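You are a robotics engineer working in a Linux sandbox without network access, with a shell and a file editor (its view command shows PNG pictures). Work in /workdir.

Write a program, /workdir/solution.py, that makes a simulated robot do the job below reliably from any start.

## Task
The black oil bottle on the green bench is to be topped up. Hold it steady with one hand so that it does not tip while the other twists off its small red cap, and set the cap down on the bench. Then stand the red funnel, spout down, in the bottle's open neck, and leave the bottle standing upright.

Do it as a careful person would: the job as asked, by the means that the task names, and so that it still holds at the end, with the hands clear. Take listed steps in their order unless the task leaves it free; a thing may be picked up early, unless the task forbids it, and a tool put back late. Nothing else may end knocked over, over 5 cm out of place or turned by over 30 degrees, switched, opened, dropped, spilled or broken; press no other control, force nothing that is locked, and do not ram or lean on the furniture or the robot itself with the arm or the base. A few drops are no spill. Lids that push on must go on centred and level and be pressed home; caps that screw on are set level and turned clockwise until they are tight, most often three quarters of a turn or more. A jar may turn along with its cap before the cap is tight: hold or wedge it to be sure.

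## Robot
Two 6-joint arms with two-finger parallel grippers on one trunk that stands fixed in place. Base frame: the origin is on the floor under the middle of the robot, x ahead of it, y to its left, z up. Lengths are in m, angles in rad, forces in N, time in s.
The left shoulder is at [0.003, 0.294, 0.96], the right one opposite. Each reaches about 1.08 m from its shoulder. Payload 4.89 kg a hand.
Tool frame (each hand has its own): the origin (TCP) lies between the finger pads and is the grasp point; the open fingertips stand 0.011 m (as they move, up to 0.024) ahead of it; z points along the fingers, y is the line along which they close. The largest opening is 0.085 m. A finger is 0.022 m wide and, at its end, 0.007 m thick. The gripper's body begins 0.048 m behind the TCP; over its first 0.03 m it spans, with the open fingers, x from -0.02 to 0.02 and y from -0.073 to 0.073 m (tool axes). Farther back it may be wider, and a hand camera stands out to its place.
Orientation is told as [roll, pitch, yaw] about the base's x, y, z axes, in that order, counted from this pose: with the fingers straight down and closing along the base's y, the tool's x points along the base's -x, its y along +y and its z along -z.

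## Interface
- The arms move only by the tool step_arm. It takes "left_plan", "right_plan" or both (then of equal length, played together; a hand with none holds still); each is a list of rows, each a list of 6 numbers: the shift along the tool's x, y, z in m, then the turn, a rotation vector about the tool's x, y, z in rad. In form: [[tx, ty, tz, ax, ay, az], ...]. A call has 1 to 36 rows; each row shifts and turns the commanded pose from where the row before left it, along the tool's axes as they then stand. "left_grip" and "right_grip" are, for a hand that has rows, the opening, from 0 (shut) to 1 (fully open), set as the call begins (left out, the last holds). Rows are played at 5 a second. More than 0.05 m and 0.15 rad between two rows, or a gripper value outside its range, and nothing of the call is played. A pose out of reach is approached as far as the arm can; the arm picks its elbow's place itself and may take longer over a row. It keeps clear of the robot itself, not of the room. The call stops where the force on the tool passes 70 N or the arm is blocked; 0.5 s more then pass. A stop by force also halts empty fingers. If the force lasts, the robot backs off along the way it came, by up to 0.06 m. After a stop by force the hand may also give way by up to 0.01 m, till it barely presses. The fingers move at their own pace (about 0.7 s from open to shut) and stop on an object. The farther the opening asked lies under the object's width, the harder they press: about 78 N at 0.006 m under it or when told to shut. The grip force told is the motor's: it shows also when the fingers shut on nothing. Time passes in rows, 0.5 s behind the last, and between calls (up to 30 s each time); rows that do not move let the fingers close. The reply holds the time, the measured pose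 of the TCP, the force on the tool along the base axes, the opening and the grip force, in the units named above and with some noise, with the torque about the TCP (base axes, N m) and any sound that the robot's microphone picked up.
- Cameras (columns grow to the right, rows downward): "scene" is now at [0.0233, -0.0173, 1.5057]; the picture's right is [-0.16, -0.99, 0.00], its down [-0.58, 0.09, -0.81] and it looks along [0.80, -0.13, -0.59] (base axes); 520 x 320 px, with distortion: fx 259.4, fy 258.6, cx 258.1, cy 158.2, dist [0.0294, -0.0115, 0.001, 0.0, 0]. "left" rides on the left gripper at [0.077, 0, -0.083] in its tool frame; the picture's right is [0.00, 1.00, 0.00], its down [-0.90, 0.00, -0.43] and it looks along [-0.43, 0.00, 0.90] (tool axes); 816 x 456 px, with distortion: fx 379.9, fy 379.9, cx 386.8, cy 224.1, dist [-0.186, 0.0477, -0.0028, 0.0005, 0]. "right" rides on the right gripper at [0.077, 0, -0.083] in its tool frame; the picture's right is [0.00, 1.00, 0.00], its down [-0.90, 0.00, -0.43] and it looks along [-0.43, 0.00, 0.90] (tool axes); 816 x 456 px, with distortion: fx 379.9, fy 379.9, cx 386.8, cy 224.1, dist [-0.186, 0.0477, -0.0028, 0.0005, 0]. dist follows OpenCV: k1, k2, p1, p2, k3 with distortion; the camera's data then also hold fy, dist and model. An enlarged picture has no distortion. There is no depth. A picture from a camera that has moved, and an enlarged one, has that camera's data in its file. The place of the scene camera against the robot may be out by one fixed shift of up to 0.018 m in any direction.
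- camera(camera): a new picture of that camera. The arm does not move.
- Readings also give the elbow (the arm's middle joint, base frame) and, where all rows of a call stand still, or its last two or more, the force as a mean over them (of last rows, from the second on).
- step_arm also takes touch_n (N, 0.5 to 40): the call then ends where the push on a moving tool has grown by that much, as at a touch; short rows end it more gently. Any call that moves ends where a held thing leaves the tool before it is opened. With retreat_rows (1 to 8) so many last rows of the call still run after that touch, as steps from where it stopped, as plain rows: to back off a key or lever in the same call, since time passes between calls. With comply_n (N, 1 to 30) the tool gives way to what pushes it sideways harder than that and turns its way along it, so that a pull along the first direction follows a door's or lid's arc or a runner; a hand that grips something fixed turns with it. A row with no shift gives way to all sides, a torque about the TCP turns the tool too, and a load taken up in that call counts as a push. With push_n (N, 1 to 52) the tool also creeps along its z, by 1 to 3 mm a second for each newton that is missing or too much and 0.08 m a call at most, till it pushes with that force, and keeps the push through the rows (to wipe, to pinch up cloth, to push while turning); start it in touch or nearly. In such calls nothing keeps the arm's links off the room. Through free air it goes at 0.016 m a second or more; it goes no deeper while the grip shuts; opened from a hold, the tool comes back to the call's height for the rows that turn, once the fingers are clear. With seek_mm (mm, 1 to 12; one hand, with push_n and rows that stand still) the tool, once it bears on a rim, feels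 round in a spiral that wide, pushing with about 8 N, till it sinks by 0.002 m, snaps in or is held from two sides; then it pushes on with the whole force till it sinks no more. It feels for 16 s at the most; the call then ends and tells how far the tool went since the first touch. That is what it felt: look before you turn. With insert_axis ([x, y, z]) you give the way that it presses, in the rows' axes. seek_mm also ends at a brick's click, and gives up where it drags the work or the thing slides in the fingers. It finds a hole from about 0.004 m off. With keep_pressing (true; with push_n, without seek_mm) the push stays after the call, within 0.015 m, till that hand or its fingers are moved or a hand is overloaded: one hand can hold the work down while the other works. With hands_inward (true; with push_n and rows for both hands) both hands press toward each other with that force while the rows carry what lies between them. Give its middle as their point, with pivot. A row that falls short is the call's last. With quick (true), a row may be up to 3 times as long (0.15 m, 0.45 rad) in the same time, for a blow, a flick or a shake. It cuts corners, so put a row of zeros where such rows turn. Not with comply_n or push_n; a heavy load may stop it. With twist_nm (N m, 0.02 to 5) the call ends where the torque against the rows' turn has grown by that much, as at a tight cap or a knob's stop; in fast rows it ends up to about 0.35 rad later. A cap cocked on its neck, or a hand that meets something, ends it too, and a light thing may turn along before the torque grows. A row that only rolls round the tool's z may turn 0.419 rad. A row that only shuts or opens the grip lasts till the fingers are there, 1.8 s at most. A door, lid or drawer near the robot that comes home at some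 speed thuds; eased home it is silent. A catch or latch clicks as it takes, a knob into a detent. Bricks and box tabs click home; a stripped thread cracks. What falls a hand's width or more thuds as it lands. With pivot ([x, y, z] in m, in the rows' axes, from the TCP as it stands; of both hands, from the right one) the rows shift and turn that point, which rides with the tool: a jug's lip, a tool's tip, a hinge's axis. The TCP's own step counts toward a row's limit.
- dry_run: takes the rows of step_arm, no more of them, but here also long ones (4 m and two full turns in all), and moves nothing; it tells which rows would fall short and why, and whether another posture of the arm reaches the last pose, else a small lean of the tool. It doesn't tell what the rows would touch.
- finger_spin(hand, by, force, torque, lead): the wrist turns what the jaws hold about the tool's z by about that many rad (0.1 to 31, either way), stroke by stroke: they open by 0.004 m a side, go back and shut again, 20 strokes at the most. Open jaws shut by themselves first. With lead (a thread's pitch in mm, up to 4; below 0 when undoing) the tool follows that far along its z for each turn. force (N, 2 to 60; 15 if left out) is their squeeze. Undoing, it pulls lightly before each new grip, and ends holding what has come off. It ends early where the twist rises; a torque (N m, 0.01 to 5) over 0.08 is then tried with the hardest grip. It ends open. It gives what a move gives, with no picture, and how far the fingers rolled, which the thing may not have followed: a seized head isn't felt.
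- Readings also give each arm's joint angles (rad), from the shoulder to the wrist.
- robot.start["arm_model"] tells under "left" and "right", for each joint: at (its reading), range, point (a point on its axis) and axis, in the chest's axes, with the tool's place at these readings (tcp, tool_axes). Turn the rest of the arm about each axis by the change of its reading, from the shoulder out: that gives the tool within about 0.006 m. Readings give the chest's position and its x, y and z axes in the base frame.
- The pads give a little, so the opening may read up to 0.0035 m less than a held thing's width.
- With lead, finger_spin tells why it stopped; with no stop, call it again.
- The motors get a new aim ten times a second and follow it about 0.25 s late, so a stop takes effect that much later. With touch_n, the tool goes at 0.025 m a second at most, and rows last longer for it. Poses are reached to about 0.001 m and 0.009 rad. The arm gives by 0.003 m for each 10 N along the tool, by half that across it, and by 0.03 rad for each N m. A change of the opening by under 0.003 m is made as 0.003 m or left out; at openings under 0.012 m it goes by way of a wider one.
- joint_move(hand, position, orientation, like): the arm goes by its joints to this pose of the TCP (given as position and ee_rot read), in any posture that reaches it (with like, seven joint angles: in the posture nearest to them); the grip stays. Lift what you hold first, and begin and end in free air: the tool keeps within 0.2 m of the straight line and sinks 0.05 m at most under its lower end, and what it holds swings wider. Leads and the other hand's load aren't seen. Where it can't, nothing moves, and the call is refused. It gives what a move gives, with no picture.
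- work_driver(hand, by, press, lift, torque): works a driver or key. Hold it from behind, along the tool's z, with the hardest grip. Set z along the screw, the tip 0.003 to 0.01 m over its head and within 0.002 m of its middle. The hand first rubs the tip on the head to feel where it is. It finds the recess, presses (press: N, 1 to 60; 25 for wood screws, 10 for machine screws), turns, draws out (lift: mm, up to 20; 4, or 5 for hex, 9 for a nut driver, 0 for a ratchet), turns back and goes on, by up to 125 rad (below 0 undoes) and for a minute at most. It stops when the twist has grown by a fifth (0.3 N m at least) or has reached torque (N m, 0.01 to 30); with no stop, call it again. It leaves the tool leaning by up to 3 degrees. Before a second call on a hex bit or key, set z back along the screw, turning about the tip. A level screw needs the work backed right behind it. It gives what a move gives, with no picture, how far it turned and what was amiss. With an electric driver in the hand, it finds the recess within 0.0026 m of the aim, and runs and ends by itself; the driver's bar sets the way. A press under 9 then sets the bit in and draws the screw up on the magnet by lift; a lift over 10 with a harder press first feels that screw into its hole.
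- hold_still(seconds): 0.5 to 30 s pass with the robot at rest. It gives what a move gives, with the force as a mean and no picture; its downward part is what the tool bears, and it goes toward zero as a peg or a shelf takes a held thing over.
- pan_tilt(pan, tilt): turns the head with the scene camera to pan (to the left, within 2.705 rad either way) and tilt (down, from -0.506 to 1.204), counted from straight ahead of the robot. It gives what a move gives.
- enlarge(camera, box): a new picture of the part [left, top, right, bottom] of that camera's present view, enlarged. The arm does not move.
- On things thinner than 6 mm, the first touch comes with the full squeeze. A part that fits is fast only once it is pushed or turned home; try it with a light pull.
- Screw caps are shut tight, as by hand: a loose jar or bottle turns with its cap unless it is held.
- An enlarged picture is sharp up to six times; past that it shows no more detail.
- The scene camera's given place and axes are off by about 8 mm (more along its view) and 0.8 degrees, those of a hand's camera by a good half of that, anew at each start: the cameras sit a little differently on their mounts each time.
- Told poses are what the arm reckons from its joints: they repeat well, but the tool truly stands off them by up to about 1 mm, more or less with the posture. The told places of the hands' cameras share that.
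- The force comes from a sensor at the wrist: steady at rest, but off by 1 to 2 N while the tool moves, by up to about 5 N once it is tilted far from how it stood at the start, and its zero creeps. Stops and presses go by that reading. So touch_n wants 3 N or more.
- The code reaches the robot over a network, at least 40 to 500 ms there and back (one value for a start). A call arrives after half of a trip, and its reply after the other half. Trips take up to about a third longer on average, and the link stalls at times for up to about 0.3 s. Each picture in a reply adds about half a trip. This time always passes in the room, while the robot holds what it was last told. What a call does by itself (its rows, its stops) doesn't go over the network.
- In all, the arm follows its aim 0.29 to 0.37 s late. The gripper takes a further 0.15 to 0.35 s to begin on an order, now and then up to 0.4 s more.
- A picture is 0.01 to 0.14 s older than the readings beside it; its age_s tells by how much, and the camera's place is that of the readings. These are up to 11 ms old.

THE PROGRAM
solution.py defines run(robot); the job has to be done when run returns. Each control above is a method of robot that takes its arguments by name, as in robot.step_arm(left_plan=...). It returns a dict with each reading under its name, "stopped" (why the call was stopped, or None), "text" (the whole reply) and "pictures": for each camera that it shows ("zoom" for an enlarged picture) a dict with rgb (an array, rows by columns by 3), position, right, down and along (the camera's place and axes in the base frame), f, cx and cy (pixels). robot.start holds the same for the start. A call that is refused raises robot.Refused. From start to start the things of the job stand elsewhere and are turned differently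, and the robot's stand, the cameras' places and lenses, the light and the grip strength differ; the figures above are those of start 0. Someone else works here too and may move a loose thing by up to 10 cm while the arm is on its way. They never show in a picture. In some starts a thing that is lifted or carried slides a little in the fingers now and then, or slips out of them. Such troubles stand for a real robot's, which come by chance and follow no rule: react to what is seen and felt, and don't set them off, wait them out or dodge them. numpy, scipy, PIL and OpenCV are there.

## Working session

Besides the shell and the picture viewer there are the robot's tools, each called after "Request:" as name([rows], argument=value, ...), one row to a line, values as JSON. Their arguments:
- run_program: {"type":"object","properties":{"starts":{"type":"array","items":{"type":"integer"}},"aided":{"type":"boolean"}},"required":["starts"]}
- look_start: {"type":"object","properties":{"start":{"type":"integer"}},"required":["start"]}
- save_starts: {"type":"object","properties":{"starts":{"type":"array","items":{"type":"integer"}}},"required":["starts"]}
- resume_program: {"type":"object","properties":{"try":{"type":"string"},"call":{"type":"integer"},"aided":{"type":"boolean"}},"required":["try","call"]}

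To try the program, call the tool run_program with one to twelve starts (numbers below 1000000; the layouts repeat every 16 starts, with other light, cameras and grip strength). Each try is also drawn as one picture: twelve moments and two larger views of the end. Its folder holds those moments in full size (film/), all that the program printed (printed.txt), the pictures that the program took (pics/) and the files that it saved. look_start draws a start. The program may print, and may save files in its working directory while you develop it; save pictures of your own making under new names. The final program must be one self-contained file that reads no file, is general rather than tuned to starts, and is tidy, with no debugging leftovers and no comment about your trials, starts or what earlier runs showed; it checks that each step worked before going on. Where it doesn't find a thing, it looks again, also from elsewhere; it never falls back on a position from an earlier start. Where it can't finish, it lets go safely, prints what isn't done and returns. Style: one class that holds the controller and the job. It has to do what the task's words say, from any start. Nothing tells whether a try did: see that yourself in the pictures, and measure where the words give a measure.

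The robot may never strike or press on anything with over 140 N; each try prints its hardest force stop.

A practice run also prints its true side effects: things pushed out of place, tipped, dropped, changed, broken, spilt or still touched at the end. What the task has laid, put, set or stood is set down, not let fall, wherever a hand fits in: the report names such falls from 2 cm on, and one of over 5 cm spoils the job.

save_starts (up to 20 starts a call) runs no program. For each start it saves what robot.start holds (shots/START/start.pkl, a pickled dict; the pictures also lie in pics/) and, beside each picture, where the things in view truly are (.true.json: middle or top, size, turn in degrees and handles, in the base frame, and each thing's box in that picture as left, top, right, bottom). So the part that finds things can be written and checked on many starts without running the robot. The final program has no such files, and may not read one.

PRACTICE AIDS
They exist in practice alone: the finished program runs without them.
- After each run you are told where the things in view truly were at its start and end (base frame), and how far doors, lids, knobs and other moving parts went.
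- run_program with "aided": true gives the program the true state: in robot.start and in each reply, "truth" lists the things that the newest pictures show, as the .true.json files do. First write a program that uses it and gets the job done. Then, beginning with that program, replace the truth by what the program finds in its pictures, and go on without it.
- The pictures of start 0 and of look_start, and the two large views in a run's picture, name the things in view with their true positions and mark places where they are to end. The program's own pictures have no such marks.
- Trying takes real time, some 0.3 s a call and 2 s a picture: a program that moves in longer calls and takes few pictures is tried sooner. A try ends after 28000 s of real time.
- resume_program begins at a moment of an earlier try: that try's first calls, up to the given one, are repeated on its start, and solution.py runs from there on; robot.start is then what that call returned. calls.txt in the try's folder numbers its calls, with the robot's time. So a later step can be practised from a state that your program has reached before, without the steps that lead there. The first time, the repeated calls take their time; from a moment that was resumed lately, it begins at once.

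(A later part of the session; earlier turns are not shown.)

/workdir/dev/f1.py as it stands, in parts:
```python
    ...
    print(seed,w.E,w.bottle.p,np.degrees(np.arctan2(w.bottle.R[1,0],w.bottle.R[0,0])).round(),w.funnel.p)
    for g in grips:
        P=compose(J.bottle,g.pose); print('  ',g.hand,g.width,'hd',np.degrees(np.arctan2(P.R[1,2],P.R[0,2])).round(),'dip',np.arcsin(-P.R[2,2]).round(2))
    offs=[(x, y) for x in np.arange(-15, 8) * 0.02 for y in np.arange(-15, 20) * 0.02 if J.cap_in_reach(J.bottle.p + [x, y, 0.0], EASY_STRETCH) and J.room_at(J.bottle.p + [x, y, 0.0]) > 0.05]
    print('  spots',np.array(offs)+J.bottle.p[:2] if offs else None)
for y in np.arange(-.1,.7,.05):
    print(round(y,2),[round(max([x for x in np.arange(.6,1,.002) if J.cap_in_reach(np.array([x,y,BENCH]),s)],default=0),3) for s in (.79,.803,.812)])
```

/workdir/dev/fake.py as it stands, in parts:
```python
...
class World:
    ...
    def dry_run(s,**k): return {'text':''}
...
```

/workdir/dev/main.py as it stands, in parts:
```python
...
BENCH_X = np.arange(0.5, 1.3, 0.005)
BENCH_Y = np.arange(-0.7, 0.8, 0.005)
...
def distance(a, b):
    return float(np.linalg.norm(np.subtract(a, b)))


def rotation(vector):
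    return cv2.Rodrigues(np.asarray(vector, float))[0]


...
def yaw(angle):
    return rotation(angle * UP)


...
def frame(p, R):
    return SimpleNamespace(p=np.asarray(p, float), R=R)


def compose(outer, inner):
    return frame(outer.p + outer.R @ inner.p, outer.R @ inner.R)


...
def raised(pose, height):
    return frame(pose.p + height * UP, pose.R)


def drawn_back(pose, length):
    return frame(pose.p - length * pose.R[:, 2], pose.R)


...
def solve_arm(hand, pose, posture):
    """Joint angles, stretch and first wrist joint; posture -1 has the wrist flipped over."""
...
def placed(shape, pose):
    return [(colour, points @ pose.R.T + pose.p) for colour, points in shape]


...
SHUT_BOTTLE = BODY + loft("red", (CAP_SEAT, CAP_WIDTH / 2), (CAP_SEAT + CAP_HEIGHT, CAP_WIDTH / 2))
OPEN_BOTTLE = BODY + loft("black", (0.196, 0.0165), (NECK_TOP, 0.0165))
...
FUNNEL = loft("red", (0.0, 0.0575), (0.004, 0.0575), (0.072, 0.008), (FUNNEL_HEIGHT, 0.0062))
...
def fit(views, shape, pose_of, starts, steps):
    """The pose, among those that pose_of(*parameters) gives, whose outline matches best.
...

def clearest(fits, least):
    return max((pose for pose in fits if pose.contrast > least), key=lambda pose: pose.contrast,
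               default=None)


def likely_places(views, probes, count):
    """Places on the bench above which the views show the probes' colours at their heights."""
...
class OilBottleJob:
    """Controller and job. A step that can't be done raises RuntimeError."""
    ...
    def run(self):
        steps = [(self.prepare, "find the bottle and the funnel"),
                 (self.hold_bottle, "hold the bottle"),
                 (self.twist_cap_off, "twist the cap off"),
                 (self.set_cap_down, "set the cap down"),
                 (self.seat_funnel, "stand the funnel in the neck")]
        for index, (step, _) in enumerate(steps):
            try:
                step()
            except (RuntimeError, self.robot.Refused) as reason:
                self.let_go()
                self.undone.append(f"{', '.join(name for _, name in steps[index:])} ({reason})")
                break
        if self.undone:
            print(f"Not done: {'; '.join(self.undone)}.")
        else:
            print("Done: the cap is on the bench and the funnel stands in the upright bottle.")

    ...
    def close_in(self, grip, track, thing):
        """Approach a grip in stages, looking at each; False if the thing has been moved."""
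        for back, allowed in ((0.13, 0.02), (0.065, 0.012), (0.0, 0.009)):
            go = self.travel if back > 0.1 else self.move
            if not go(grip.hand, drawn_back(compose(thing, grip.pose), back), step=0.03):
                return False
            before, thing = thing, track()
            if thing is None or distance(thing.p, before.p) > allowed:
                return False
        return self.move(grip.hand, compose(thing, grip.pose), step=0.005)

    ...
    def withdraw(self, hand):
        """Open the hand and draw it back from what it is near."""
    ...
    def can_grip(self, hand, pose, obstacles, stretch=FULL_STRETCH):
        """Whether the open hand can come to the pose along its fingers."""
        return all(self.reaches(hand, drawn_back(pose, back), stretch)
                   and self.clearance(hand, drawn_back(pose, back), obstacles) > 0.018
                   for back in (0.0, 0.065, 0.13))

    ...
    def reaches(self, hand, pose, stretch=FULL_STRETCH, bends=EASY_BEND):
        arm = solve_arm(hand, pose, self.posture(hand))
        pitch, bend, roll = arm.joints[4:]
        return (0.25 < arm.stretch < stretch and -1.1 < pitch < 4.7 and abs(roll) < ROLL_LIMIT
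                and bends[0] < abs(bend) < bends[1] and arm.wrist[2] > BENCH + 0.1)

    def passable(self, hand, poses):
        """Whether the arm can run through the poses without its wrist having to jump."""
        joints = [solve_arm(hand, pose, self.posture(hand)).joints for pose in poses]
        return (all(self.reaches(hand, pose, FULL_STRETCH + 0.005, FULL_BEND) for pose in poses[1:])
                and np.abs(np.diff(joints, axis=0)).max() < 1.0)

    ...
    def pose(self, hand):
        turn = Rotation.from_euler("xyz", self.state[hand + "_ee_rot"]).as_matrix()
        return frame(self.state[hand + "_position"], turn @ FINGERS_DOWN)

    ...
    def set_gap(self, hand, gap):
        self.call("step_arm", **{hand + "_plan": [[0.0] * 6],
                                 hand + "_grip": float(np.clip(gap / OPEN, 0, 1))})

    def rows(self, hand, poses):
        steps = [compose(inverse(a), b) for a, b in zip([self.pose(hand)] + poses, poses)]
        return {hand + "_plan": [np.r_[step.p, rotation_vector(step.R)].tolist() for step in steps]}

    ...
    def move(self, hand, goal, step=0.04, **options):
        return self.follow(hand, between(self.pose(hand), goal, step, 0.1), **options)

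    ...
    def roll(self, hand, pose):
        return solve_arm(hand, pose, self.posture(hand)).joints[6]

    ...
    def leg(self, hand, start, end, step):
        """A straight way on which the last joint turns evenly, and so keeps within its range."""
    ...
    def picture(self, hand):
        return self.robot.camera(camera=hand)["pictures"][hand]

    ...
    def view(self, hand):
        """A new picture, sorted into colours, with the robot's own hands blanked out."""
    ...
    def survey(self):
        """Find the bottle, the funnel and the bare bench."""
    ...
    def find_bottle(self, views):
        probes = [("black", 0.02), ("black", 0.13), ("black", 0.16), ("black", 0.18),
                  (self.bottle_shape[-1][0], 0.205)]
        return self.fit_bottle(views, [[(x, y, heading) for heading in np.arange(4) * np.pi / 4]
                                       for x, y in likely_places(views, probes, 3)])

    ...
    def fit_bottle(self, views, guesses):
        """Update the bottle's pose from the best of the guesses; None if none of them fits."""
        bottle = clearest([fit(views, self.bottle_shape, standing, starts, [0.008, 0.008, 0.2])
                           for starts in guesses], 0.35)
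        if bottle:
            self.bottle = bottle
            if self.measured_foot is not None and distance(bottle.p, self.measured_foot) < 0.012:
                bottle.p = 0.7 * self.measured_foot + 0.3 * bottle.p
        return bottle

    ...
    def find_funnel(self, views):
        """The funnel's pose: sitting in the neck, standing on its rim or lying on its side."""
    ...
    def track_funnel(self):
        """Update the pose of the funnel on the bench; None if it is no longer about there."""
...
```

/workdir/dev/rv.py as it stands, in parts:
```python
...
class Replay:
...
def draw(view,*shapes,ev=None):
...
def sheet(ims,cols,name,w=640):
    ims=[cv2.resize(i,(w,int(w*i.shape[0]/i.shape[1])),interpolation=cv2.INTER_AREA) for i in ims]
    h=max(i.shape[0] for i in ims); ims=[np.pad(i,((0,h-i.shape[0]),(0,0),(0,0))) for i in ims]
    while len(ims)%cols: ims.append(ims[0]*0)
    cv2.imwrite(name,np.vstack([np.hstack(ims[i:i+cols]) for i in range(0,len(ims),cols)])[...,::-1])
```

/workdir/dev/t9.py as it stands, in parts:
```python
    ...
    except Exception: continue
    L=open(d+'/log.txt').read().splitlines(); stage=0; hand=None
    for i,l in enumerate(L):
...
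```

View /tmp/s.png

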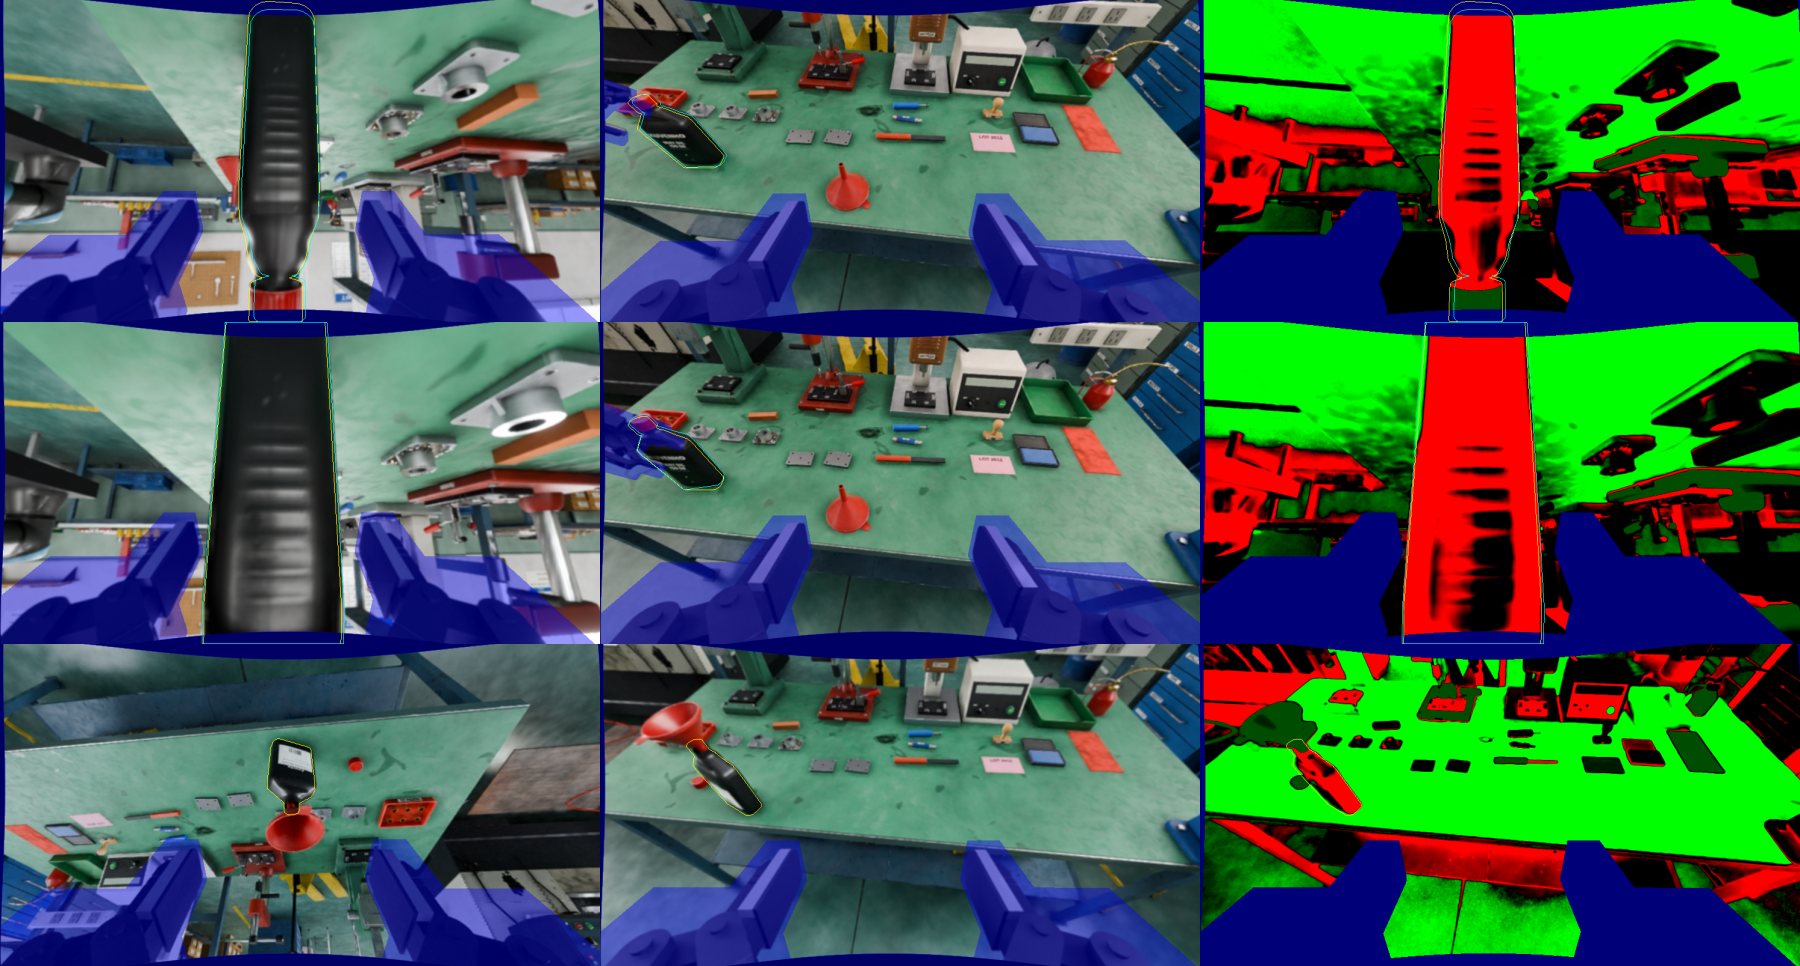

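```bash
cd /workdir && python3 - <<'E'
s=open('dev/main.py').read()
def rep(a,b):
    global s
    assert s.count(a)==1,(s.count(a),a)
    s=s.replace(a,b)
rep("likely_places(views, probes, 3)])","likely_places(views, probes, 6)])")
rep("((0.13, 0.02), (0.065, 0.012), (0.0, 0.009))","((0.13, 0.02), (0.065, 0.014), (0.0, 0.013))")
open('dev/main.py','w').write(s)
E
cat > dev/t11.py <<'E'
# offline: rank of the true place among the bottle candidates, and the best false contrast, over all surveys
import sys,glob,re,time; sys.path.insert(0,'dev')
from rv import *
ranks=[];false=[];true=[];T=[]
for d in sorted(glob.glob('runs/03[345]_*'))[int(sys.argv[1])::2]:
    R=Replay(d[5:]); L=open(d+'/log.txt').read().splitlines(); opened=False
    for l in L:
        if 'set_cap_down' in l: opened=True
        m=re.match(r' *(\d+) .* find_bottle -> \[ *(\S+) +(\S+)',l)
        if not m or int(m[1])-1 not in R.kept: continue
        c=int(m[1]); vs=[R.view(c-1),R.view(c)]; J=R.J; J.bottle_shape=OPEN_BOTTLE if opened else SHUT_BOTTLE
        probes=[("black",.02),("black",.13),("black",.16),("black",.18),(J.bottle_shape[-1][0],.205)]
        P=list(likely_places(vs,probes,6)); p=np.array([m[2],m[3]],float); t=time.process_time()
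        fits=[fit(vs,J.bottle_shape,standing,[(x,y,h) for h in np.arange(4)*np.pi/4],[.008,.008,.2]) for x,y in P]; T.append(time.process_time()-t)
        ok=[distance(f.p[:2],p)<.02 for f in fits]; ranks.append(ok.index(True) if any(ok) else 9)
        true.append(max([f.contrast for f,o in zip(fits,ok) if o] or [0])); false.append(max([f.contrast for f,o in zip(fits,ok) if not o] or [0]))
        if false[-1]>.35: print(d,c,round(true[-1],2),[(f.p[:2],round(f.contrast,2),round(f.cover,2)) for f,o in zip(fits,ok) if not o and f.contrast>.35])
print('ranks',np.bincount(ranks),'true min',np.sort(true)[:4],'false max',np.sort(false)[-6:],'time',np.mean(T))
E
(python3 dev/t11.py 0 > /tmp/f1.txt & python3 dev/t11.py 1 > /tmp/f2.txt; wait); cat /tmp/f1.txt /tmp/f2.txt | cut -c1-250
```

```text
runs/033_start100 11 0.69 [(array([1.201, 0.875]), np.float64(0.38), np.float64(0.89)), (array([1.206, 0.879]), np.float64(0.36), np.float64(0.89))]
runs/033_start100 34 0.69 [(array([1.205, 0.876]), np.float64(0.37), np.float64(0.89)), (array([1.195, 0.879]), np.float64(0.38), np.float64(0.9))]
runs/033_start102 11 0.68 [(array([1.22 , 0.918]), np.float64(0.37), np.float64(0.89)), (array([1.22 , 0.921]), np.float64(0.36), np.float64(0.89)), (array([1.221, 0.919]), np.float64(0.36), np.float64(0.89)), (array([1.22 , 0.918]), np.float64(0.37)
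runs/033_start102 47 0.69 [(array([ 0.614, -0.767]), np.float64(0.48), np.float64(0.74))]
runs/033_start102 88 0.66 [(array([1.213, 0.922]), np.float64(0.35), np.float64(0.93)), (array([ 0.614, -0.764]), np.float64(0.52), np.float64(0.74)), (array([1.213, 0.922]), np.float64(0.35), np.float64(0.93))]
runs/033_start106 11 0.62 [(array([ 1.296, -0.524]), np.float64(0.36), np.float64(0.57))]
runs/033_start106 34 0.57 [(array([ 1.299, -0.525]), np.float64(0.35), np.float64(0.56))]
runs/033_start106 49 0.57 [(array([ 1.3  , -0.527]), np.float64(0.35), np.float64(0.56))]
runs/033_start106 125 0.58 [(array([ 0.608, -0.688]), np.float64(0.39), np.float64(0.66))]
runs/033_start110 11 0.52 [(array([1.224, 0.885]), np.float64(0.38), np.float64(0.96)), (array([1.225, 0.883]), np.float64(0.39), np.float64(0.96))]
runs/033_start110 34 0.5 [(array([1.226, 0.884]), np.float64(0.38), np.float64(0.95)), (array([1.224, 0.886]), np.float64(0.38), np.float64(0.95)), (array([1.221, 0.881]), np.float64(0.39), np.float64(0.95))]
runs/034_start112 11 0.65 [(array([1.216, 0.883]), np.float64(0.37), np.float64(0.87)), (array([1.21 , 0.884]), np.float64(0.37), np.float64(0.88)), (array([1.214, 0.886]), np.float64(0.36), np.float64(0.88))]
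runs/034_start114 11 0.68 [(array([1.211, 0.88 ]), np.float64(0.37), np.float64(0.89)), (array([1.21 , 0.879]), np.float64(0.37), np.float64(0.89))]
runs/034_start114 34 0.69 [(array([1.204, 0.877]), np.float64(0.39), np.float64(0.89)), (array([1.207, 0.88 ]), np.float64(0.38), np.float64(0.89))]
runs/034_start116 11 0.64 [(array([1.215, 0.878]), np.float64(0.37), np.float64(0.9)), (array([1.21 , 0.877]), np.float64(0.37), np.float64(0.9))]
runs/034_start116 26 0.65 [(array([1.215, 0.875]), np.float64(0.38), np.float64(0.89)), (array([1.213, 0.877]), np.float64(0.37), np.float64(0.9))]
runs/034_start116 41 0.64 [(array([1.213, 0.876]), np.float64(0.38), np.float64(0.89)), (array([1.209, 0.879]), np.float64(0.38), np.float64(0.9))]
runs/034_start116 64 0.58 [(array([1.211, 0.875]), np.float64(0.38), np.float64(0.9)), (array([1.205, 0.876]), np.float64(0.38), np.float64(0.9))]
runs/034_start116 140 0.62 [(array([1.24 , 0.878]), np.float64(0.35), np.float64(0.87)), (array([1.241, 0.879]), np.float64(0.35), np.float64(0.87))]
runs/034_start118 11 0.74 [(array([1.217, 0.921]), np.float64(0.38), np.float64(0.9))]
runs/034_start118 71 0.75 [(array([1.21 , 0.923]), np.float64(0.36), np.float64(0.94))]
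runs/034_start120 11 0.6 [(array([1.209, 0.828]), np.float64(0.39), np.float64(0.92)), (array([1.212, 0.828]), np.float64(0.4), np.float64(0.92)), (array([1.212, 0.83 ]), np.float64(0.39), np.float64(0.92))]
runs/034_start122 11 0.57 [(array([1.195, 0.869]), np.float64(0.36), np.float64(0.9))]
runs/035_start124 11 0.67 [(array([1.284, 0.55 ]), np.float64(0.36), np.float64(0.58))]
runs/035_start124 34 0.67 [(array([1.284, 0.551]), np.float64(0.36), np.float64(0.57))]
runs/035_start124 70 0.67 [(array([0.554, 0.175]), np.float64(0.37), np.float64(0.59))]
runs/035_start128 11 0.74 [(array([1.215, 0.88 ]), np.float64(0.37), np.float64(0.92)), (array([1.216, 0.882]), np.float64(0.36), np.float64(0.92))]
runs/035_start130 11 0.69 [(array([1.202, 0.879]), np.float64(0.37), np.float64(0.88))]
runs/035_start130 34 0.7 [(array([1.198, 0.88 ]), np.float64(0.37), np.float64(0.88))]
runs/035_start132 11 0.66 [(array([1.202, 0.889]), np.float64(0.36), np.float64(0.89)), (array([1.194, 0.89 ]), np.float64(0.37), np.float64(0.9))]
runs/035_start132 34 0.62 [(array([1.199, 0.89 ]), np.float64(0.36), np.float64(0.9)), (array([1.199, 0.891]), np.float64(0.36), np.float64(0.9))]
runs/035_start134 11 0.66 [(array([1.222, 0.93 ]), np.float64(0.37), np.float64(0.87)), (array([1.223, 0.928]), np.float64(0.36), np.float64(0.87))]
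runs/035_start134 47 0.65 [(array([1.21 , 0.931]), np.float64(0.36), np.float64(0.92))]
runs/035_start134 88 0.61 [(array([1.214, 0.928]), np.float64(0.35), np.float64(0.91))]
ranks [72  4  1] true min [0.502 0.508 0.516 0.535] false max [0.386 0.387 0.392 0.395 0.483 0.525] time 1.1836100981298705
runs/033_start101 11 0.57 [(array([1.237, 0.924]), np.float64(0.37), np.float64(0.88))]
runs/033_start101 34 0.6 [(array([1.236, 0.924]), np.float64(0.37), np.float64(0.88))]
runs/033_start103 11 0.74 [(array([1.224, 0.923]), np.float64(0.38), np.float64(0.9))]
runs/033_start103 34 0.71 [(array([1.225, 0.922]), np.float64(0.37), np.float64(0.9))]
runs/033_start103 49 0.72 [(array([1.225, 0.924]), np.float64(0.36), np.float64(0.9))]
runs/033_start103 64 0.72 [(array([1.222, 0.92 ]), np.float64(0.38), np.float64(0.9))]
runs/033_start105 11 0.62 [(array([1.244, 0.885]), np.float64(0.38), np.float64(0.9)), (array([1.235, 0.883]), np.float64(0.38), np.float64(0.9))]
runs/033_start107 11 0.7 [(array([1.211, 0.888]), np.float64(0.35), np.float64(0.9)), (array([1.208, 0.883]), np.float64(0.36), np.float64(0.9)), (array([1.211, 0.883]), np.float64(0.36), np.float64(0.9))]
runs/033_start109 11 0.72 [(array([1.198, 0.831]), np.float64(0.4), np.float64(0.93)), (array([1.196, 0.832]), np.float64(0.39), np.float64(0.93)), (array([1.195, 0.83 ]), np.float64(0.4), np.float64(0.93)), (array([1.196, 0.831]), np.float64(0.4), n
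runs/034_start113 11 0.61 [(array([1.197, 0.866]), np.float64(0.39), np.float64(0.89)), (array([1.201, 0.871]), np.float64(0.38), np.float64(0.89)), (array([1.197, 0.869]), np.float64(0.39), np.float64(0.89)), (array([1.203, 0.867]), np.float64(0.38)
runs/034_start119 34 0.7 [(array([ 1.282, -0.503]), np.float64(0.38), np.float64(0.5))]
runs/034_start121 11 0.56 [(array([1.251, 0.888]), np.float64(0.36), np.float64(0.89)), (array([1.245, 0.887]), np.float64(0.37), np.float64(0.9)), (array([1.246, 0.892]), np.float64(0.35), np.float64(0.9)), (array([1.249, 0.891]), np.float64(0.36), 
runs/034_start123 11 0.64 [(array([1.223, 0.873]), np.float64(0.41), np.float64(0.89)), (array([1.223, 0.872]), np.float64(0.41), np.float64(0.89)), (array([1.226, 0.874]), np.float64(0.41), np.float64(0.89))]
runs/034_start123 94 0.59 [(array([0.58 , 0.005]), np.float64(0.36), np.float64(0.65))]
runs/035_start125 11 0.7 [(array([1.213, 0.837]), np.float64(0.36), np.float64(0.91)), (array([1.212, 0.841]), np.float64(0.35), np.float64(0.92)), (array([1.212, 0.842]), np.float64(0.35), np.float64(0.92)), (array([1.213, 0.842]), np.float64(0.35),
runs/035_start131 11 0.58 [(array([1.228, 0.873]), np.float64(0.38), np.float64(0.88)), (array([1.224, 0.871]), np.float64(0.38), np.float64(0.88))]
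runs/035_start131 34 0.61 [(array([1.226, 0.873]), np.float64(0.37), np.float64(0.89)), (array([1.228, 0.874]), np.float64(0.37), np.float64(0.89))]
runs/035_start133 11 0.55 [(array([ 1.244, -0.506]), np.float64(0.38), np.float64(0.49))]
runs/035_start133 34 0.63 [(array([ 1.246, -0.505]), np.float64(0.38), np.float64(0.49))]
runs/035_start135 11 0.62 [(array([1.193, 0.895]), np.float64(0.38), np.float64(0.86)), (array([1.192, 0.897]), np.float64(0.38), np.float64(0.87))]
runs/035_start135 34 0.55 [(array([1.194, 0.897]), np.float64(0.38), np.float64(0.87)), (array([1.192, 0.898]), np.float64(0.38), np.float64(0.87))]
runs/035_start135 70 0.6 [(array([1.188, 0.897]), np.float64(0.37), np.float64(0.91)), (array([1.189, 0.899]), np.float64(0.36), np.float64(0.91))]
ranks [67  6] true min [0.509 0.53  0.549 0.549] false max [0.384 0.385 0.385 0.391 0.399 0.409] time 1.1814428540684927
```

```bash
cd /workdir && python3 - <<'E'
s=open('dev/main.py').read()
def rep(a,b):
    global s
    assert s.count(a)==1,(s.count(a),a)
    s=s.replace(a,b)
rep('''def clearest(fits, least):
    return max((pose for pose in fits if pose.contrast > least), key=lambda pose: pose.contrast,
               default=None)
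''','''def clearest(fits, least):
    """The fit within the bench area whose contrast is highest and above least, or None."""
    fits = [pose for pose in fits if pose.contrast > least
            and BENCH_X[0] < pose.p[0] < BENCH_X[-1] and BENCH_Y[0] < pose.p[1] < BENCH_Y[-1]]
    return max(fits, key=lambda pose: pose.contrast, default=None)
''')
rep("for starts in guesses], 0.35)","for starts in guesses], 0.42)")
open('dev/main.py','w').write(s)
E
grep -h "track_bottle -> \[" runs/03[345]_*/log.txt | sed 's/.*c=//' | sort | head -5; (python3 dev/fake.py 0 60 > /tmp/f1.txt & python3 dev/fake.py 100 160 move > /tmp/f2.txt; wait); cat /tmp/f1.txt /tmp/f2.txt | cut -c1-330; cp dev/main.py dev/main_v5.py; cat dev/main.py dev/wrap.py > solution.py
```

```text
0.50/0.73
0.56/0.63
0.57/0.66
0.57/0.77
0.58/0.58
Counter({'Done: the cap is on the bench and the funnel stands in the upright bottle.': 60, 'skewed': 6}) [156.2  164.02 177.  ]
130 E 0.75 b [0.821 0.113] -33 f [ 0.932 -0.181] |  not be cleared (there is no free place on the bench).
Not done: set the cap down, stand the funnel in the neck (there is no free place on the bench). | [] b [0.831 0.233]
151 E 0.75 b [0.86  0.262] 68 f [ 0.894 -0.175] |  not be cleared (there is no free place on the bench).
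Not done: set the cap down, stand the funnel in the neck (there is no free place on the bench). | ['skew -0.33'] b [0.836 0.239]
Counter({'Done: the cap is on the bench and the funnel stands in the upright bottle.': 58, 'skewed': 4, 'The left hand could not be cleared (there is no free place on the bench).\nNot done: set the cap down, stand th': 2}) [161.2  216.94 256.  ]
```

Request:
run_program(starts=[147,163,179,195,136,137,138,139,140,141,142,143])

```text
start 147: the program ran to its end; ended at 188 s after 110 calls; force stops 0; side effects: none; picture: runs/038_start147/film.png
truly, at the start (base frame, m): way oil bottle middle [0.95, 0.07, 0.961], turned -135.0 degrees; funnel middle [0.842, -0.092, 0.912], turned 171.0 degrees
truly, at the end (base frame, m): way oil bottle middle [0.832, 0.21, 0.961], turned -137.0 degrees; funnel middle [0.831, 0.2, 1.077], turned -97.0 degrees
truly, parts that move: tapping fixture clamp arm turns from 0 (shut) to 85 (open) degrees: 85 at the start, 85 to 85 on the way, 85 at the end; tapping fixture toggle clamp turns from 0 (shut) to 85 (open) degrees: 85 at the start, 85 to 85 on the way, 85 at the end; tapping slide slides from 0 (shut) to 63 (open) mm: 0 at the start, 0 to 0 on the way, 0 at the end
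Done: the cap is on the bench and the funnel stands in the upright bottle.

start 163: the program ran to its end; ended at 224 s after 110 calls; force stops 0; side effects: none; picture: runs/038_start163/film.png
truly, at the start (base frame, m): way oil bottle middle [0.95, 0.07, 0.961], turned -135.0 degrees; funnel middle [0.842, -0.092, 0.912], turned 171.0 degrees
truly, at the end (base frame, m): way oil bottle middle [0.833, 0.206, 0.961], turned -111.0 degrees; funnel middle [0.834, 0.196, 1.076], turned -81.0 degrees
truly, parts that move: tapping fixture clamp arm turns from 0 (shut) to 85 (open) degrees: 85 at the start, 85 to 85 on the way, 85 at the end; tapping fixture toggle clamp turns from 0 (shut) to 85 (open) degrees: 85 at the start, 85 to 85 on the way, 85 at the end; tapping slide slides from 0 (shut) to 63 (open) mm: 0 at the start, 0 to 0 on the way, 0 at the end
Done: the cap is on the bench and the funnel stands in the upright bottle.

start 179: the program ran to its end; ended at 239 s after 139 calls; force stops 0; side effects: none; picture: runs/038_start179/film.png
truly, at the start (base frame, m): way oil bottle middle [0.95, 0.07, 0.961], turned -135.0 degrees; funnel middle [0.842, -0.092, 0.912], turned 171.0 degrees
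truly, at the end (base frame, m): way oil bottle middle [0.817, 0.208, 0.961], turned -102.0 degrees; funnel middle [0.861, -0.016, 0.875], turned -126.0 degrees
truly, parts that move: tapping fixture clamp arm turns from 0 (shut) to 85 (open) degrees: 85 at the start, 85 to 85 on the way, 85 at the end; tapping fixture toggle clamp turns from 0 (shut) to 85 (open) degrees: 85 at the start, 85 to 85 on the way, 85 at the end; tapping slide slides from 0 (shut) to 63 (open) mm: 0 at the start, 0 to 0 on the way, 0 at the end
Not done: stand the funnel in the neck (the funnel's spout is out of reach).

start 195: the program ran to its end; ended at 193 s after 110 calls; force stops 0; side effects: none; picture: runs/038_start195/film.png
truly, at the start (base frame, m): way oil bottle middle [0.95, 0.07, 0.961], turned -135.0 degrees; funnel middle [0.842, -0.092, 0.912], turned 171.0 degrees
truly, at the end (base frame, m): way oil bottle middle [0.832, 0.208, 0.961], turned -123.0 degrees; funnel middle [0.832, 0.198, 1.077], turned -92.0 degrees
truly, parts that move: tapping fixture clamp arm turns from 0 (shut) to 85 (open) degrees: 85 at the start, 85 to 85 on the way, 85 at the end; tapping fixture toggle clamp turns from 0 (shut) to 85 (open) degrees: 85 at the start, 85 to 85 on the way, 85 at the end; tapping slide slides from 0 (shut) to 63 (open) mm: 0 at the start, 0 to 0 on the way, 0 at the end
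Done: the cap is on the bench and the funnel stands in the upright bottle.

start 136: the program ran to its end; ended at 200 s after 117 calls; force stops 0; side effects: none; picture: runs/038_start136/film.png
truly, at the start (base frame, m): way oil bottle middle [0.823, 0.001, 0.961], turned 66.0 degrees; funnel middle [0.883, -0.296, 0.912], turned -167.0 degrees
truly, at the end (base frame, m): way oil bottle middle [0.815, 0.201, 0.961], turned 75.0 degrees; funnel middle [0.806, 0.198, 1.076], turned -165.0 degrees
Done: the cap is on the bench and the funnel stands in the upright bottle.

start 137: the program ran to its end; ended at 173 s after 105 calls; force stops 0; side effects: none; picture: runs/038_start137/film.png
truly, at the start (base frame, m): way oil bottle middle [0.843, 0.122, 0.961], turned 42.0 degrees; funnel middle [0.899, -0.243, 0.912], turned 127.0 degrees
truly, at the end (base frame, m): way oil bottle middle [0.81, 0.205, 0.961], turned 81.0 degrees; funnel middle [0.803, 0.197, 1.077], turned -131.0 degrees
truly, parts that move: marker power switch turns from 0 (shut) to 90 (open) degrees: 0 at the start, 0 to 0 on the way, 0 at the end; marker head slides from 0 (shut) to 95 (open) mm: 0 at the start, 0 to 0 on the way, 0 at the end; tapping fixture toggle clamp turns from 0 (shut) to 85 (open) degrees: 85 at the start, 85 to 85 on the way, 85 at the end
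Done: the cap is on the bench and the funnel stands in the upright bottle.

start 138: the program ran to its end; ended at 221 s after 124 calls; force stops 0; side effects: none; picture: runs/038_start138/film.png
truly, at the start (base frame, m): way oil bottle middle [0.789, 0.069, 0.961], turned 106.0 degrees; funnel middle [0.964, -0.041, 0.912], turned 67.0 degrees
truly, at the end (base frame, m): way oil bottle middle [0.772, 0.073, 0.961], turned 73.0 degrees; funnel middle [0.782, 0.07, 1.078], turned -16.0 degrees
truly, parts that move: tapping fixture toggle clamp turns from 0 (shut) to 85 (open) degrees: 85 at the start, 85 to 85 on the way, 85 at the end; tapping fixture clamp arm turns from 0 (shut) to 85 (open) degrees: 85 at the start, 85 to 85 on the way, 85 at the end; tapping slide slides from 0 (shut) to 63 (open) mm: 0 at the start, 0 to 0 on the way, 0 at the end; tapping crank turns from 0 (shut) to 360 (open) degrees: 0 at the start, 0 to 0 on the way, 0 at the end
Done: the cap is on the bench and the funnel stands in the upright bottle.

start 139: the program ran to its end; ended at 186 s after 109 calls; force stops 0; side effects: none; picture: runs/038_start139/film.png
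truly, at the start (base frame, m): way oil bottle middle [0.806, 0.085, 0.961], turned 4.0 degrees; funnel middle [0.794, -0.25, 0.912], turned 97.0 degrees
truly, at the end (base frame, m): way oil bottle middle [0.786, 0.106, 0.961], turned 16.0 degrees; funnel middle [0.795, 0.102, 1.077], turned -24.0 degrees
Done: the cap is on the bench and the funnel stands in the upright bottle.

start 140: the program ran to its end; ended at 175 s after 111 calls; force stops 0; side effects: none; picture: runs/038_start140/film.png
truly, at the start (base frame, m): way oil bottle middle [0.868, 0.068, 0.961], turned 170.0 degrees; funnel middle [0.822, -0.076, 0.912], turned -52.0 degrees
truly, at the end (base frame, m): way oil bottle middle [0.789, 0.104, 0.961], turned -170.0 degrees; funnel middle [0.782, 0.111, 1.078], turned 140.0 degrees
truly, parts that move: tapping fixture clamp arm turns from 0 (shut) to 85 (open) degrees: 85 at the start, 85 to 85 on the way, 85 at the end; tapping fixture toggle clamp turns from 0 (shut) to 85 (open) degrees: 85 at the start, 85 to 85 on the way, 85 at the end; tapping slide slides from 0 (shut) to 63 (open) mm: 0 at the start, 0 to 0 on the way, 0 at the end
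Done: the cap is on the bench and the funnel stands in the upright bottle.

start 141: the program ran to its end; ended at 154 s after 93 calls; force stops 0; side effects: none; picture: runs/038_start141/film.png
truly, at the start (base frame, m): way oil bottle middle [0.829, 0.052, 0.961], turned -113.0 degrees; funnel middle [0.9, -0.222, 0.912], turned -97.0 degrees
truly, at the end (base frame, m): way oil bottle middle [0.769, 0.073, 0.961], turned -113.0 degrees; funnel middle [0.768, 0.083, 1.077], turned 101.0 degrees
truly, parts that move: tapping fixture toggle clamp turns from 0 (shut) to 85 (open) degrees: 85 at the start, 85 to 85 on the way, 85 at the end; tapping fixture clamp arm turns from 0 (shut) to 85 (open) degrees: 85 at the start, 85 to 85 on the way, 85 at the end
Done: the cap is on the bench and the funnel stands in the upright bottle.

start 142: the program ran to its end; ended at 181 s after 110 calls; force stops 0; side effects: none; picture: runs/038_start142/film.png
truly, at the start (base frame, m): way oil bottle middle [0.785, 0.316, 0.961], turned 83.0 degrees; funnel middle [0.822, -0.121, 0.912], turned -12.0 degrees
truly, at the end (base frame, m): way oil bottle middle [0.828, 0.235, 0.961], turned -171.0 degrees; funnel middle [0.829, 0.245, 1.079], turned 80.0 degrees
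Done: the cap is on the bench and the funnel stands in the upright bottle.

start 143: the program ran to its end; ended at 189 s after 107 calls; force stops 0; side effects: none; picture: runs/038_start143/film.png
truly, at the start (base frame, m): way oil bottle middle [0.769, 0.306, 0.961], turned -123.0 degrees; funnel middle [0.839, -0.296, 0.912], turned -76.0 degrees; lid middle [0.769, 0.306, 1.065], turned -123.0 degrees
truly, at the end (base frame, m): way oil bottle middle [0.767, 0.308, 0.961], turned -119.0 degrees; funnel middle [0.759, 0.314, 1.078], turned 145.0 degrees
truly, parts that move: press ram slides from 0 (shut) to 70 (open) mm: -0 at the start, -0 to -0 on the way, -0 at the end; tapping fixture clamp arm turns from 0 (shut) to 85 (open) degrees: 85 at the start, 85 to 85 on the way, 85 at the end
Done: the cap is on the bench and the funnel stands in the upright bottle.
```

```bash
cd /workdir && python3 dev/summ.py 038; for s in 147 163 179 195; do grep -E "plan_bottle|grip (61|47)|find_bottle" runs/038_start$s/log.txt | head -7 | cut -c1-150; echo; done
```

```text
start136 b 0.56 0.75 f 0.77 seat 0.93 cap 0.94 ['20.3'] carry 1 DROP@69 travelF@69
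start137 b 0.53 0.71 f 0.81 seat 0.91 cap 0.92 ['20.4'] carry 1 moved@59
start138 b 0.59 0.67 f 0.82 seat 0.97 cap 0.93 ['20.8'] carry 1 moved@76
start139 b 0.62 0.66 f 0.92 seat 0.95 cap 0.92 ['19.9'] carry 1 moved@61
start140 b 0.61 0.67 f 0.86 seat 0.96 cap 0.93 ['20.'] carry 1 
start141 b 0.69 0.64 f 0.84 seat 0.95 cap 0.91 ['19.4'] carry 1 
start142 b 0.58 0.68 f 0.90 seat 0.94 cap 0.94 ['21.6'] carry 1 
start143 b 0.65 0.70 f 0.80 seat 0.94 cap 0.89 ['24.1'] carry 0 DROP@34 travelF@34
start147 b 0.62 0.67 f 0.84 seat 0.93 cap 0.9 ['19.1'] carry 1 
start163 b 0.60 0.56 f 0.84 seat 0.94 cap 0.93 ['20.1'] carry 1 
start179 b 0.63 0.71 f 0.83 seat 0.95 cap 0.94 ['20.7'] carry 2 moved@99 noinsert@124 DROP@126 travelF@126 RAISED@139 reach@139 RAISED@139 reach@139
start195 b 0.67 0.72 f 0.84 seat 0.86 cap 0.93 ['20.2'] carry 1 
 11   13.8    find_bottle -> [0.943 0.065 0.85 ] c=0.62/0.65
 11   13.8   plan_bottle -> (left [-0.03   0.     0.118] hd 0 dip 52, (-0.120, 0.140, 0.000))
 23   31.0   . step_arm left grip 61 [0.928 0.048 0.968] gap 0.0614 1.0 F [-0.5, 1.4, 0.9]  
 24   32.6   . step_arm left grip 47 [0.928 0.047 0.969] gap 0.0559 51.1 F [-1.2, 2.6, 3.6]  
 34   48.8    find_bottle -> [0.828 0.206 0.85 ] c=0.67/0.68
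 34   48.8   plan_bottle -> (right [-0.02  0.    0.1 ] hd 0 dip -0, None)
 46   64.3   . step_arm right grip 61 [0.816 0.194 0.95 ] gap 0.0611 0.0 F [-8.1, -5.1, -5.6]  

 11   15.0    find_bottle -> [0.952 0.073 0.85 ] c=0.60/0.64
 11   15.0   plan_bottle -> (right [-0.02  0.    0.1 ] hd -19 dip -0, (-0.130, 0.140, 0.660))
 23   39.5   . step_arm right grip 61 [0.943 0.055 0.952] gap 0.0619 5.5 F [-3.0, 1.0, -0.5]  
 24   41.4   . step_arm right grip 47 [0.943 0.054 0.95 ] gap 0.0547 74.2 F [-1.8, 0.9, -1.6]  
 34   59.0    find_bottle -> [0.835 0.208 0.85 ] c=0.64/0.67
 34   59.0   plan_bottle -> (right [-0.02  0.    0.1 ] hd 0 dip -0, None)
 46   79.4   . step_arm right grip 61 [0.825 0.186 0.95 ] gap 0.0612 0.1 F [-1.6, -1.2, -1.8]  

 11   13.1    find_bottle -> [0.952 0.067 0.85 ] c=0.63/0.67
 11   13.1   plan_bottle -> (left [-0.03   0.     0.118] hd 0 dip 52, (-0.130, 0.140, 0.660))
 23   29.5   . step_arm left grip 61 [0.931 0.05  0.968] gap 0.0617 1.3 F [-3.3, -1.3, 2.7]  
 24   31.1   . step_arm left grip 47 [0.931 0.05  0.968] gap 0.0564 49.5 F [-3.1, -0.6, 3.3]  
 34   47.1    find_bottle -> [0.825 0.205 0.85 ] c=0.69/0.70
 34   47.1   plan_bottle -> (left [-0.03   0.     0.118] hd 0 dip 52, (-0.010, 0.000, 0.000))
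 46   64.4   . step_arm left grip 61 [0.819 0.177 0.968] gap 0.0617 1.3 F [-1.8, -1.1, 2.3]  

 11   13.9    find_bottle -> [0.943 0.069 0.85 ] c=0.67/0.72
 11   13.9   plan_bottle -> (left [-0.03   0.     0.118] hd 0 dip 52, (-0.120, 0.140, 0.220))
 23   31.6   . step_arm left grip 61 [0.93  0.049 0.968] gap 0.0612 0.1 F [-1.0, -0.8, 0.5]  
 24   33.8   . step_arm left grip 47 [0.93  0.048 0.969] gap 0.0547 58.5 F [-2.1, -0.1, 3.0]  
 34   49.8    find_bottle -> [0.826 0.209 0.85 ] c=0.71/0.73
 34   49.8   plan_bottle -> (right [-0.02  0.    0.1 ] hd 0 dip -0, None)
 46   65.9   . step_arm right grip 61 [0.82 0.19 0.95] gap 0.0612 0.0 F [1.6, -0.2, 0.6]  
```

```bash
cd /workdir; tail -28 runs/038_start179/log.txt | cut -c1-200; cat > /tmp/a.py <<'E'
import sys; sys.path.insert(0,'dev')
from rv import *
R=Replay('038_start179'); ks=sorted(R.kept); print(ks[-6:])
ims=[draw(R.view(124))]
vs=[R.view(c) for c in ks[-2:]]; J=R.J; J.bottle_shape=OPEN_BOTTLE; J.find_bottle(vs); f=J.find_funnel(vs); print(f.p,f.R[:,2],f.contrast)
ims+=[draw(R.view(c),placed(FUNNEL,f)) for c in ks[-2:]]
sheet(ims,3,'/tmp/s.png',620)
E
python3 /tmp/a.py
```

```text
121  203.3    travel -> True right [ 0.866 -0.143  1.02 ] hd 8 dip 6 q [ 0.19  0.64  0.    1.34  0.32 -1.63  2.56]
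121  203.3   turn_over -> True
121  203.3   insert_funnel [0.809 0.208 1.087] hd 6 dip -6 ..
123  207.8    travel -> True right [0.73  0.201 1.119] hd 6 dip -6 q [ 0.76  0.86  0.    0.83  0.23 -2.23  3.  ]
124  207.8     track_bottle -> [0.816 0.208 0.85 ] c=0.74/0.75
124  207.8    track_insertion -> True tip [-7.667 -0.     5.307] [0.735 0.208 1.253] c=0.00/0.00
124  207.8   insert_funnel -> False
124  207.8   put_down right
124  207.8    plan_put_down -> [ 0.866 -0.143  0.94 ] hd 8 dip 6
126  210.9      . step_arm right  [ 0.821 -0.03   1.119] gap 0.0 43.6 F [-1.8, 1.6, 1.7] stopped in row 9 (right hand): the held thing left the tool 
126  210.9     follow -> SHORT right by [-44.2   112.545  99.2  ] rot 0.16
126  210.9    travel -> False right [ 0.866 -0.143  1.02 ] hd 8 dip 6 q [ 0.39  0.6   0.    1.19  0.18 -1.84  2.7 ]
127  212.3    . step_arm right grip 8 [ 0.822 -0.031  1.119] gap 0.0079 0.1 F [-1.9, 1.5, 1.5]  
128  214.5    . step_arm right grip 85 [ 0.822 -0.031  1.119] gap 0.0852 0.1 F [-1.9, 1.6, 1.7]  
128  214.5   put_down -> False
128  214.5   survey
130  220.5    travel -> True right [ 0.488 -0.246  1.294] hd 6 dip 27 q [ 0.09 -0.24  0.    1.5  -0.79 -1.56 -0.01]
132  225.2    travel -> True left [0.552 0.24  1.351] hd -6 dip 68 q [ 0.09 -0.09  0.    1.25  1.54  1.56 -0.01]
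134  225.2    find_bottle -> [0.818 0.207 0.85 ] c=0.69/0.70
134  225.2    find_funnel -> [0.813 0.002 0.903] c=0.91/0.95
134  225.2   set_posture right 1
136  233.8    travel -> True right [ 0.484 -0.225  1.476] hd 67 dip -29 q [-0.41 -0.44  0.    1.97  1.54 -0.49  0.  ]
137  235.8    . joint_move right  [ 0.484 -0.225  1.243] gap 0.0852 0.3 F [0.9, 1.3, 1.0]  
139  239.3    travel -> True right [ 0.552 -0.24   1.351] hd 6 dip 68 q [ 0.09 -0.08  0.    1.24  1.53  1.57 -0.01]
139  239.3    plan_funnel_grip RAISED RuntimeError("the funnel's spout is out of reach")
139  239.3   seat_funnel RAISED RuntimeError("the funnel's spout is out of reach")
139  239.3  let_go
139  239.3  END 
[111, 113, 115, 124, 133, 134]
[0.813 0.002 0.903] [ 0.909 -0.168 -0.38 ] 0.9052527658699749
```

View /tmp/s.png

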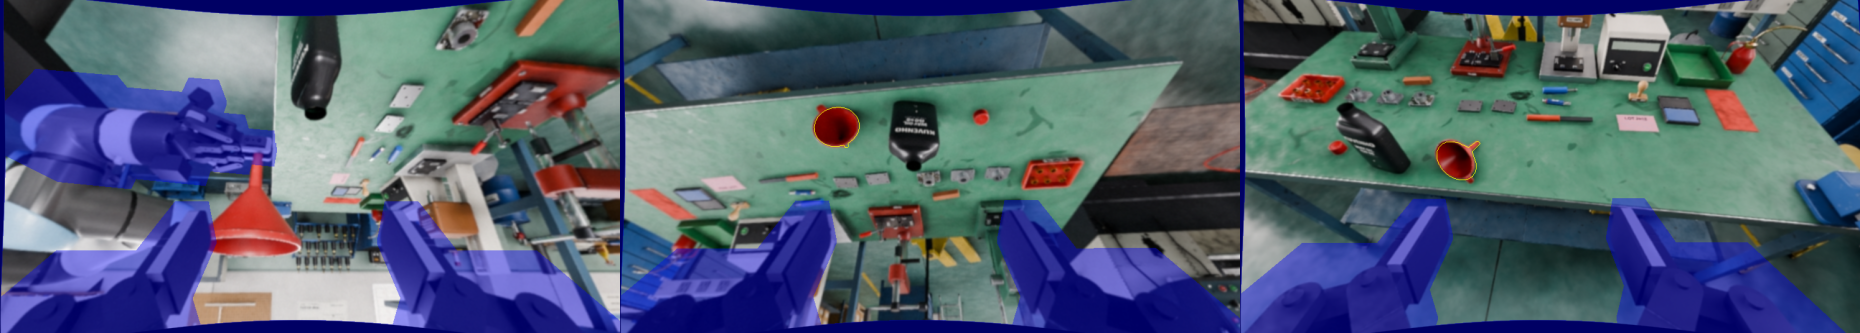

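```bash
cd /workdir && python3 - <<'E'
import pickle
d=pickle.load(open('runs/038_start179/views.pkl','rb')); print({k:v.round(5).tolist() for k,v in d['mount'].items()})
open('dev/x6.py','w').write('''

def run(robot):
    np.set_printoptions(precision=3, suppress=True)
    J = OilBottleJob(robot); J.mount = {k: np.array(v) for k, v in %r.items()}; J.bottle_shape = OPEN_BOTTLE
    print(J.gap('right'), J.pose('right').p)
    J.survey(); print(J.funnel.p, J.funnel.R[:, 2])
    obstacles = J.obstacles(without=FUNNEL)
    grips = [frame([0.055, 0.0, 0.005], rotation([0.0, -0.63, 0.0]) @ yaw(side * np.pi / 2)) for side in (1, -1)]
    print([(J.can_grip('right', compose(J.funnel, g), obstacles), J.roll('right', compose(J.funnel, g))) for g in grips])
    g = next(g for g in grips if J.can_grip('right', compose(J.funnel, g), obstacles))
    grip = SimpleNamespace(hand='right', pose=g, width=0.004)
    def track():
        f = J.track_funnel(); print('track', f and (f.p, f.R[:, 2], round(f.contrast, 2))); return f
    print(J.close_in(grip, track, J.funnel))
    for gap in (0.016, 0.0):
        J.set_gap('right', gap); print(J.gap('right'), J.state['right_grasp_force'], J.state['right_ft_force'])
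    J.picture('left'); J.picture('right')
    here = J.pose('right'); print(J.move('right', raised(here, 0.04), step=0.01), J.gap('right'))
    J.picture('left')
    end = frame([here.p[0] + 0.03, -0.25, here.p[2]], yaw(-1.6) @ here.R)
    print(J.reaches('right', end), J.move('right', raised(end, 0.04), step=0.03), J.gap('right'))
    print(J.move('right', raised(end, -0.02), step=0.004, touch_n=4), J.pose('right').p, end.p)
    J.set_gap('right', 0.012); J.funnel = None; J.withdraw('right'); J.survey(); print(J.funnel.p, J.funnel.R[:, 2])
''' % {k:v.round(5).tolist() for k,v in d['mount'].items()})
E
cat dev/main.py dev/x6.py > solution.py; tail -3 runs/038_start179/calls.txt | cut -c1-120
```

```text
{'left': [-0.00039, 0.00094, 0.00239], 'right': [0.00174, 0.00396, -0.00335]}
137 235.8 s joint_move
138 236.1 s dry_run
139 239.3 s step_arm
```

Request:
resume_program(try="038_start179", call=139)

```text
start 179: the program crashed; ended at 253 s after 14 calls; force stops 0; side effects: none; picture: runs/039_start179/film.png
truly, at the start (base frame, m): way oil bottle middle [0.95, 0.07, 0.961], turned -135.0 degrees; funnel middle [0.842, -0.092, 0.912], turned 171.0 degrees
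truly, at the end (base frame, m): way oil bottle middle [0.817, 0.208, 0.961], turned -102.0 degrees; funnel middle [0.861, -0.016, 0.875], turned -126.0 degrees
truly, parts that move: tapping fixture toggle clamp turns from 0 (shut) to 85 (open) degrees: 85 at the start, 85 to 85 on the way, 85 at the end; tapping slide slides from 0 (shut) to 63 (open) mm: 0 at the start, 0 to 0 on the way, 0 at the end
0.0852 [ 0.551 -0.239  1.352]
[0.809 0.002 0.903] [ 0.899 -0.216 -0.38 ]
[(True, np.float64(-0.981400113719501)), (True, np.float64(2.1601925398702924))]
Traceback (most recent call last):
  File "solution.py", line 1123, in run
    print(J.close_in(grip, track, J.funnel))
          ~~~~~~~~~~^^^^^^^^^^^^^^^^^^^^^^^
  File "solution.py", line 511, in close_in
    if not go(grip.hand, drawn_back(compose(thing, grip.pose), back), step=0.03):
           ~~^^^^^^^^^^^^^^^^^^^^^^^^^^^^^^^^^^^^^^^^^^^^^^^^^^^^^^^^^^^^^^^^^^^
  File "solution.py", line 847, in travel
    raise RuntimeError(f"the {hand} hand has no clear way")
RuntimeError: the right hand has no clear way
```

```bash
cd /workdir && tail -14 runs/039_start179/calls.txt | cut -c1-60 | tr '\n' ';'; python3 - <<'E'
s=open('dev/x6.py').read()
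s=s.replace("    g = next(g for g in grips if","""    for g in grips:
        goal = drawn_back(compose(J.funnel, g), 0.13); path = J.leg('right', J.pose('right'), goal, 0.04)
        print(goal.p, np.round(solve_arm('right', goal, 1).joints, 2), solve_arm('right', goal, 1).stretch, J.passable('right', path))
        print(robot.dry_run(**J.rows('right', path))['text'][:500])
    return
    g = next(g for g in grips if""")
open('/tmp/x6b.py','w').write(s)
E
cat dev/main.py /tmp/x6b.py > solution.py
```

```text
140 239.4 s camera;141 239.8 s camera;142 241.9 s dry_run;143 243.7 s step_arm;144 243.8 s dry_run;145 245.6 s step_arm;146 245.8 s camera;147 246.1 s camera;148 248.1 s dry_run;149 250.1 s step_arm;150 250.2 s dry_run;151 252.2 s step_arm;152 252.4 s camera;153 252.7 s camera;
```

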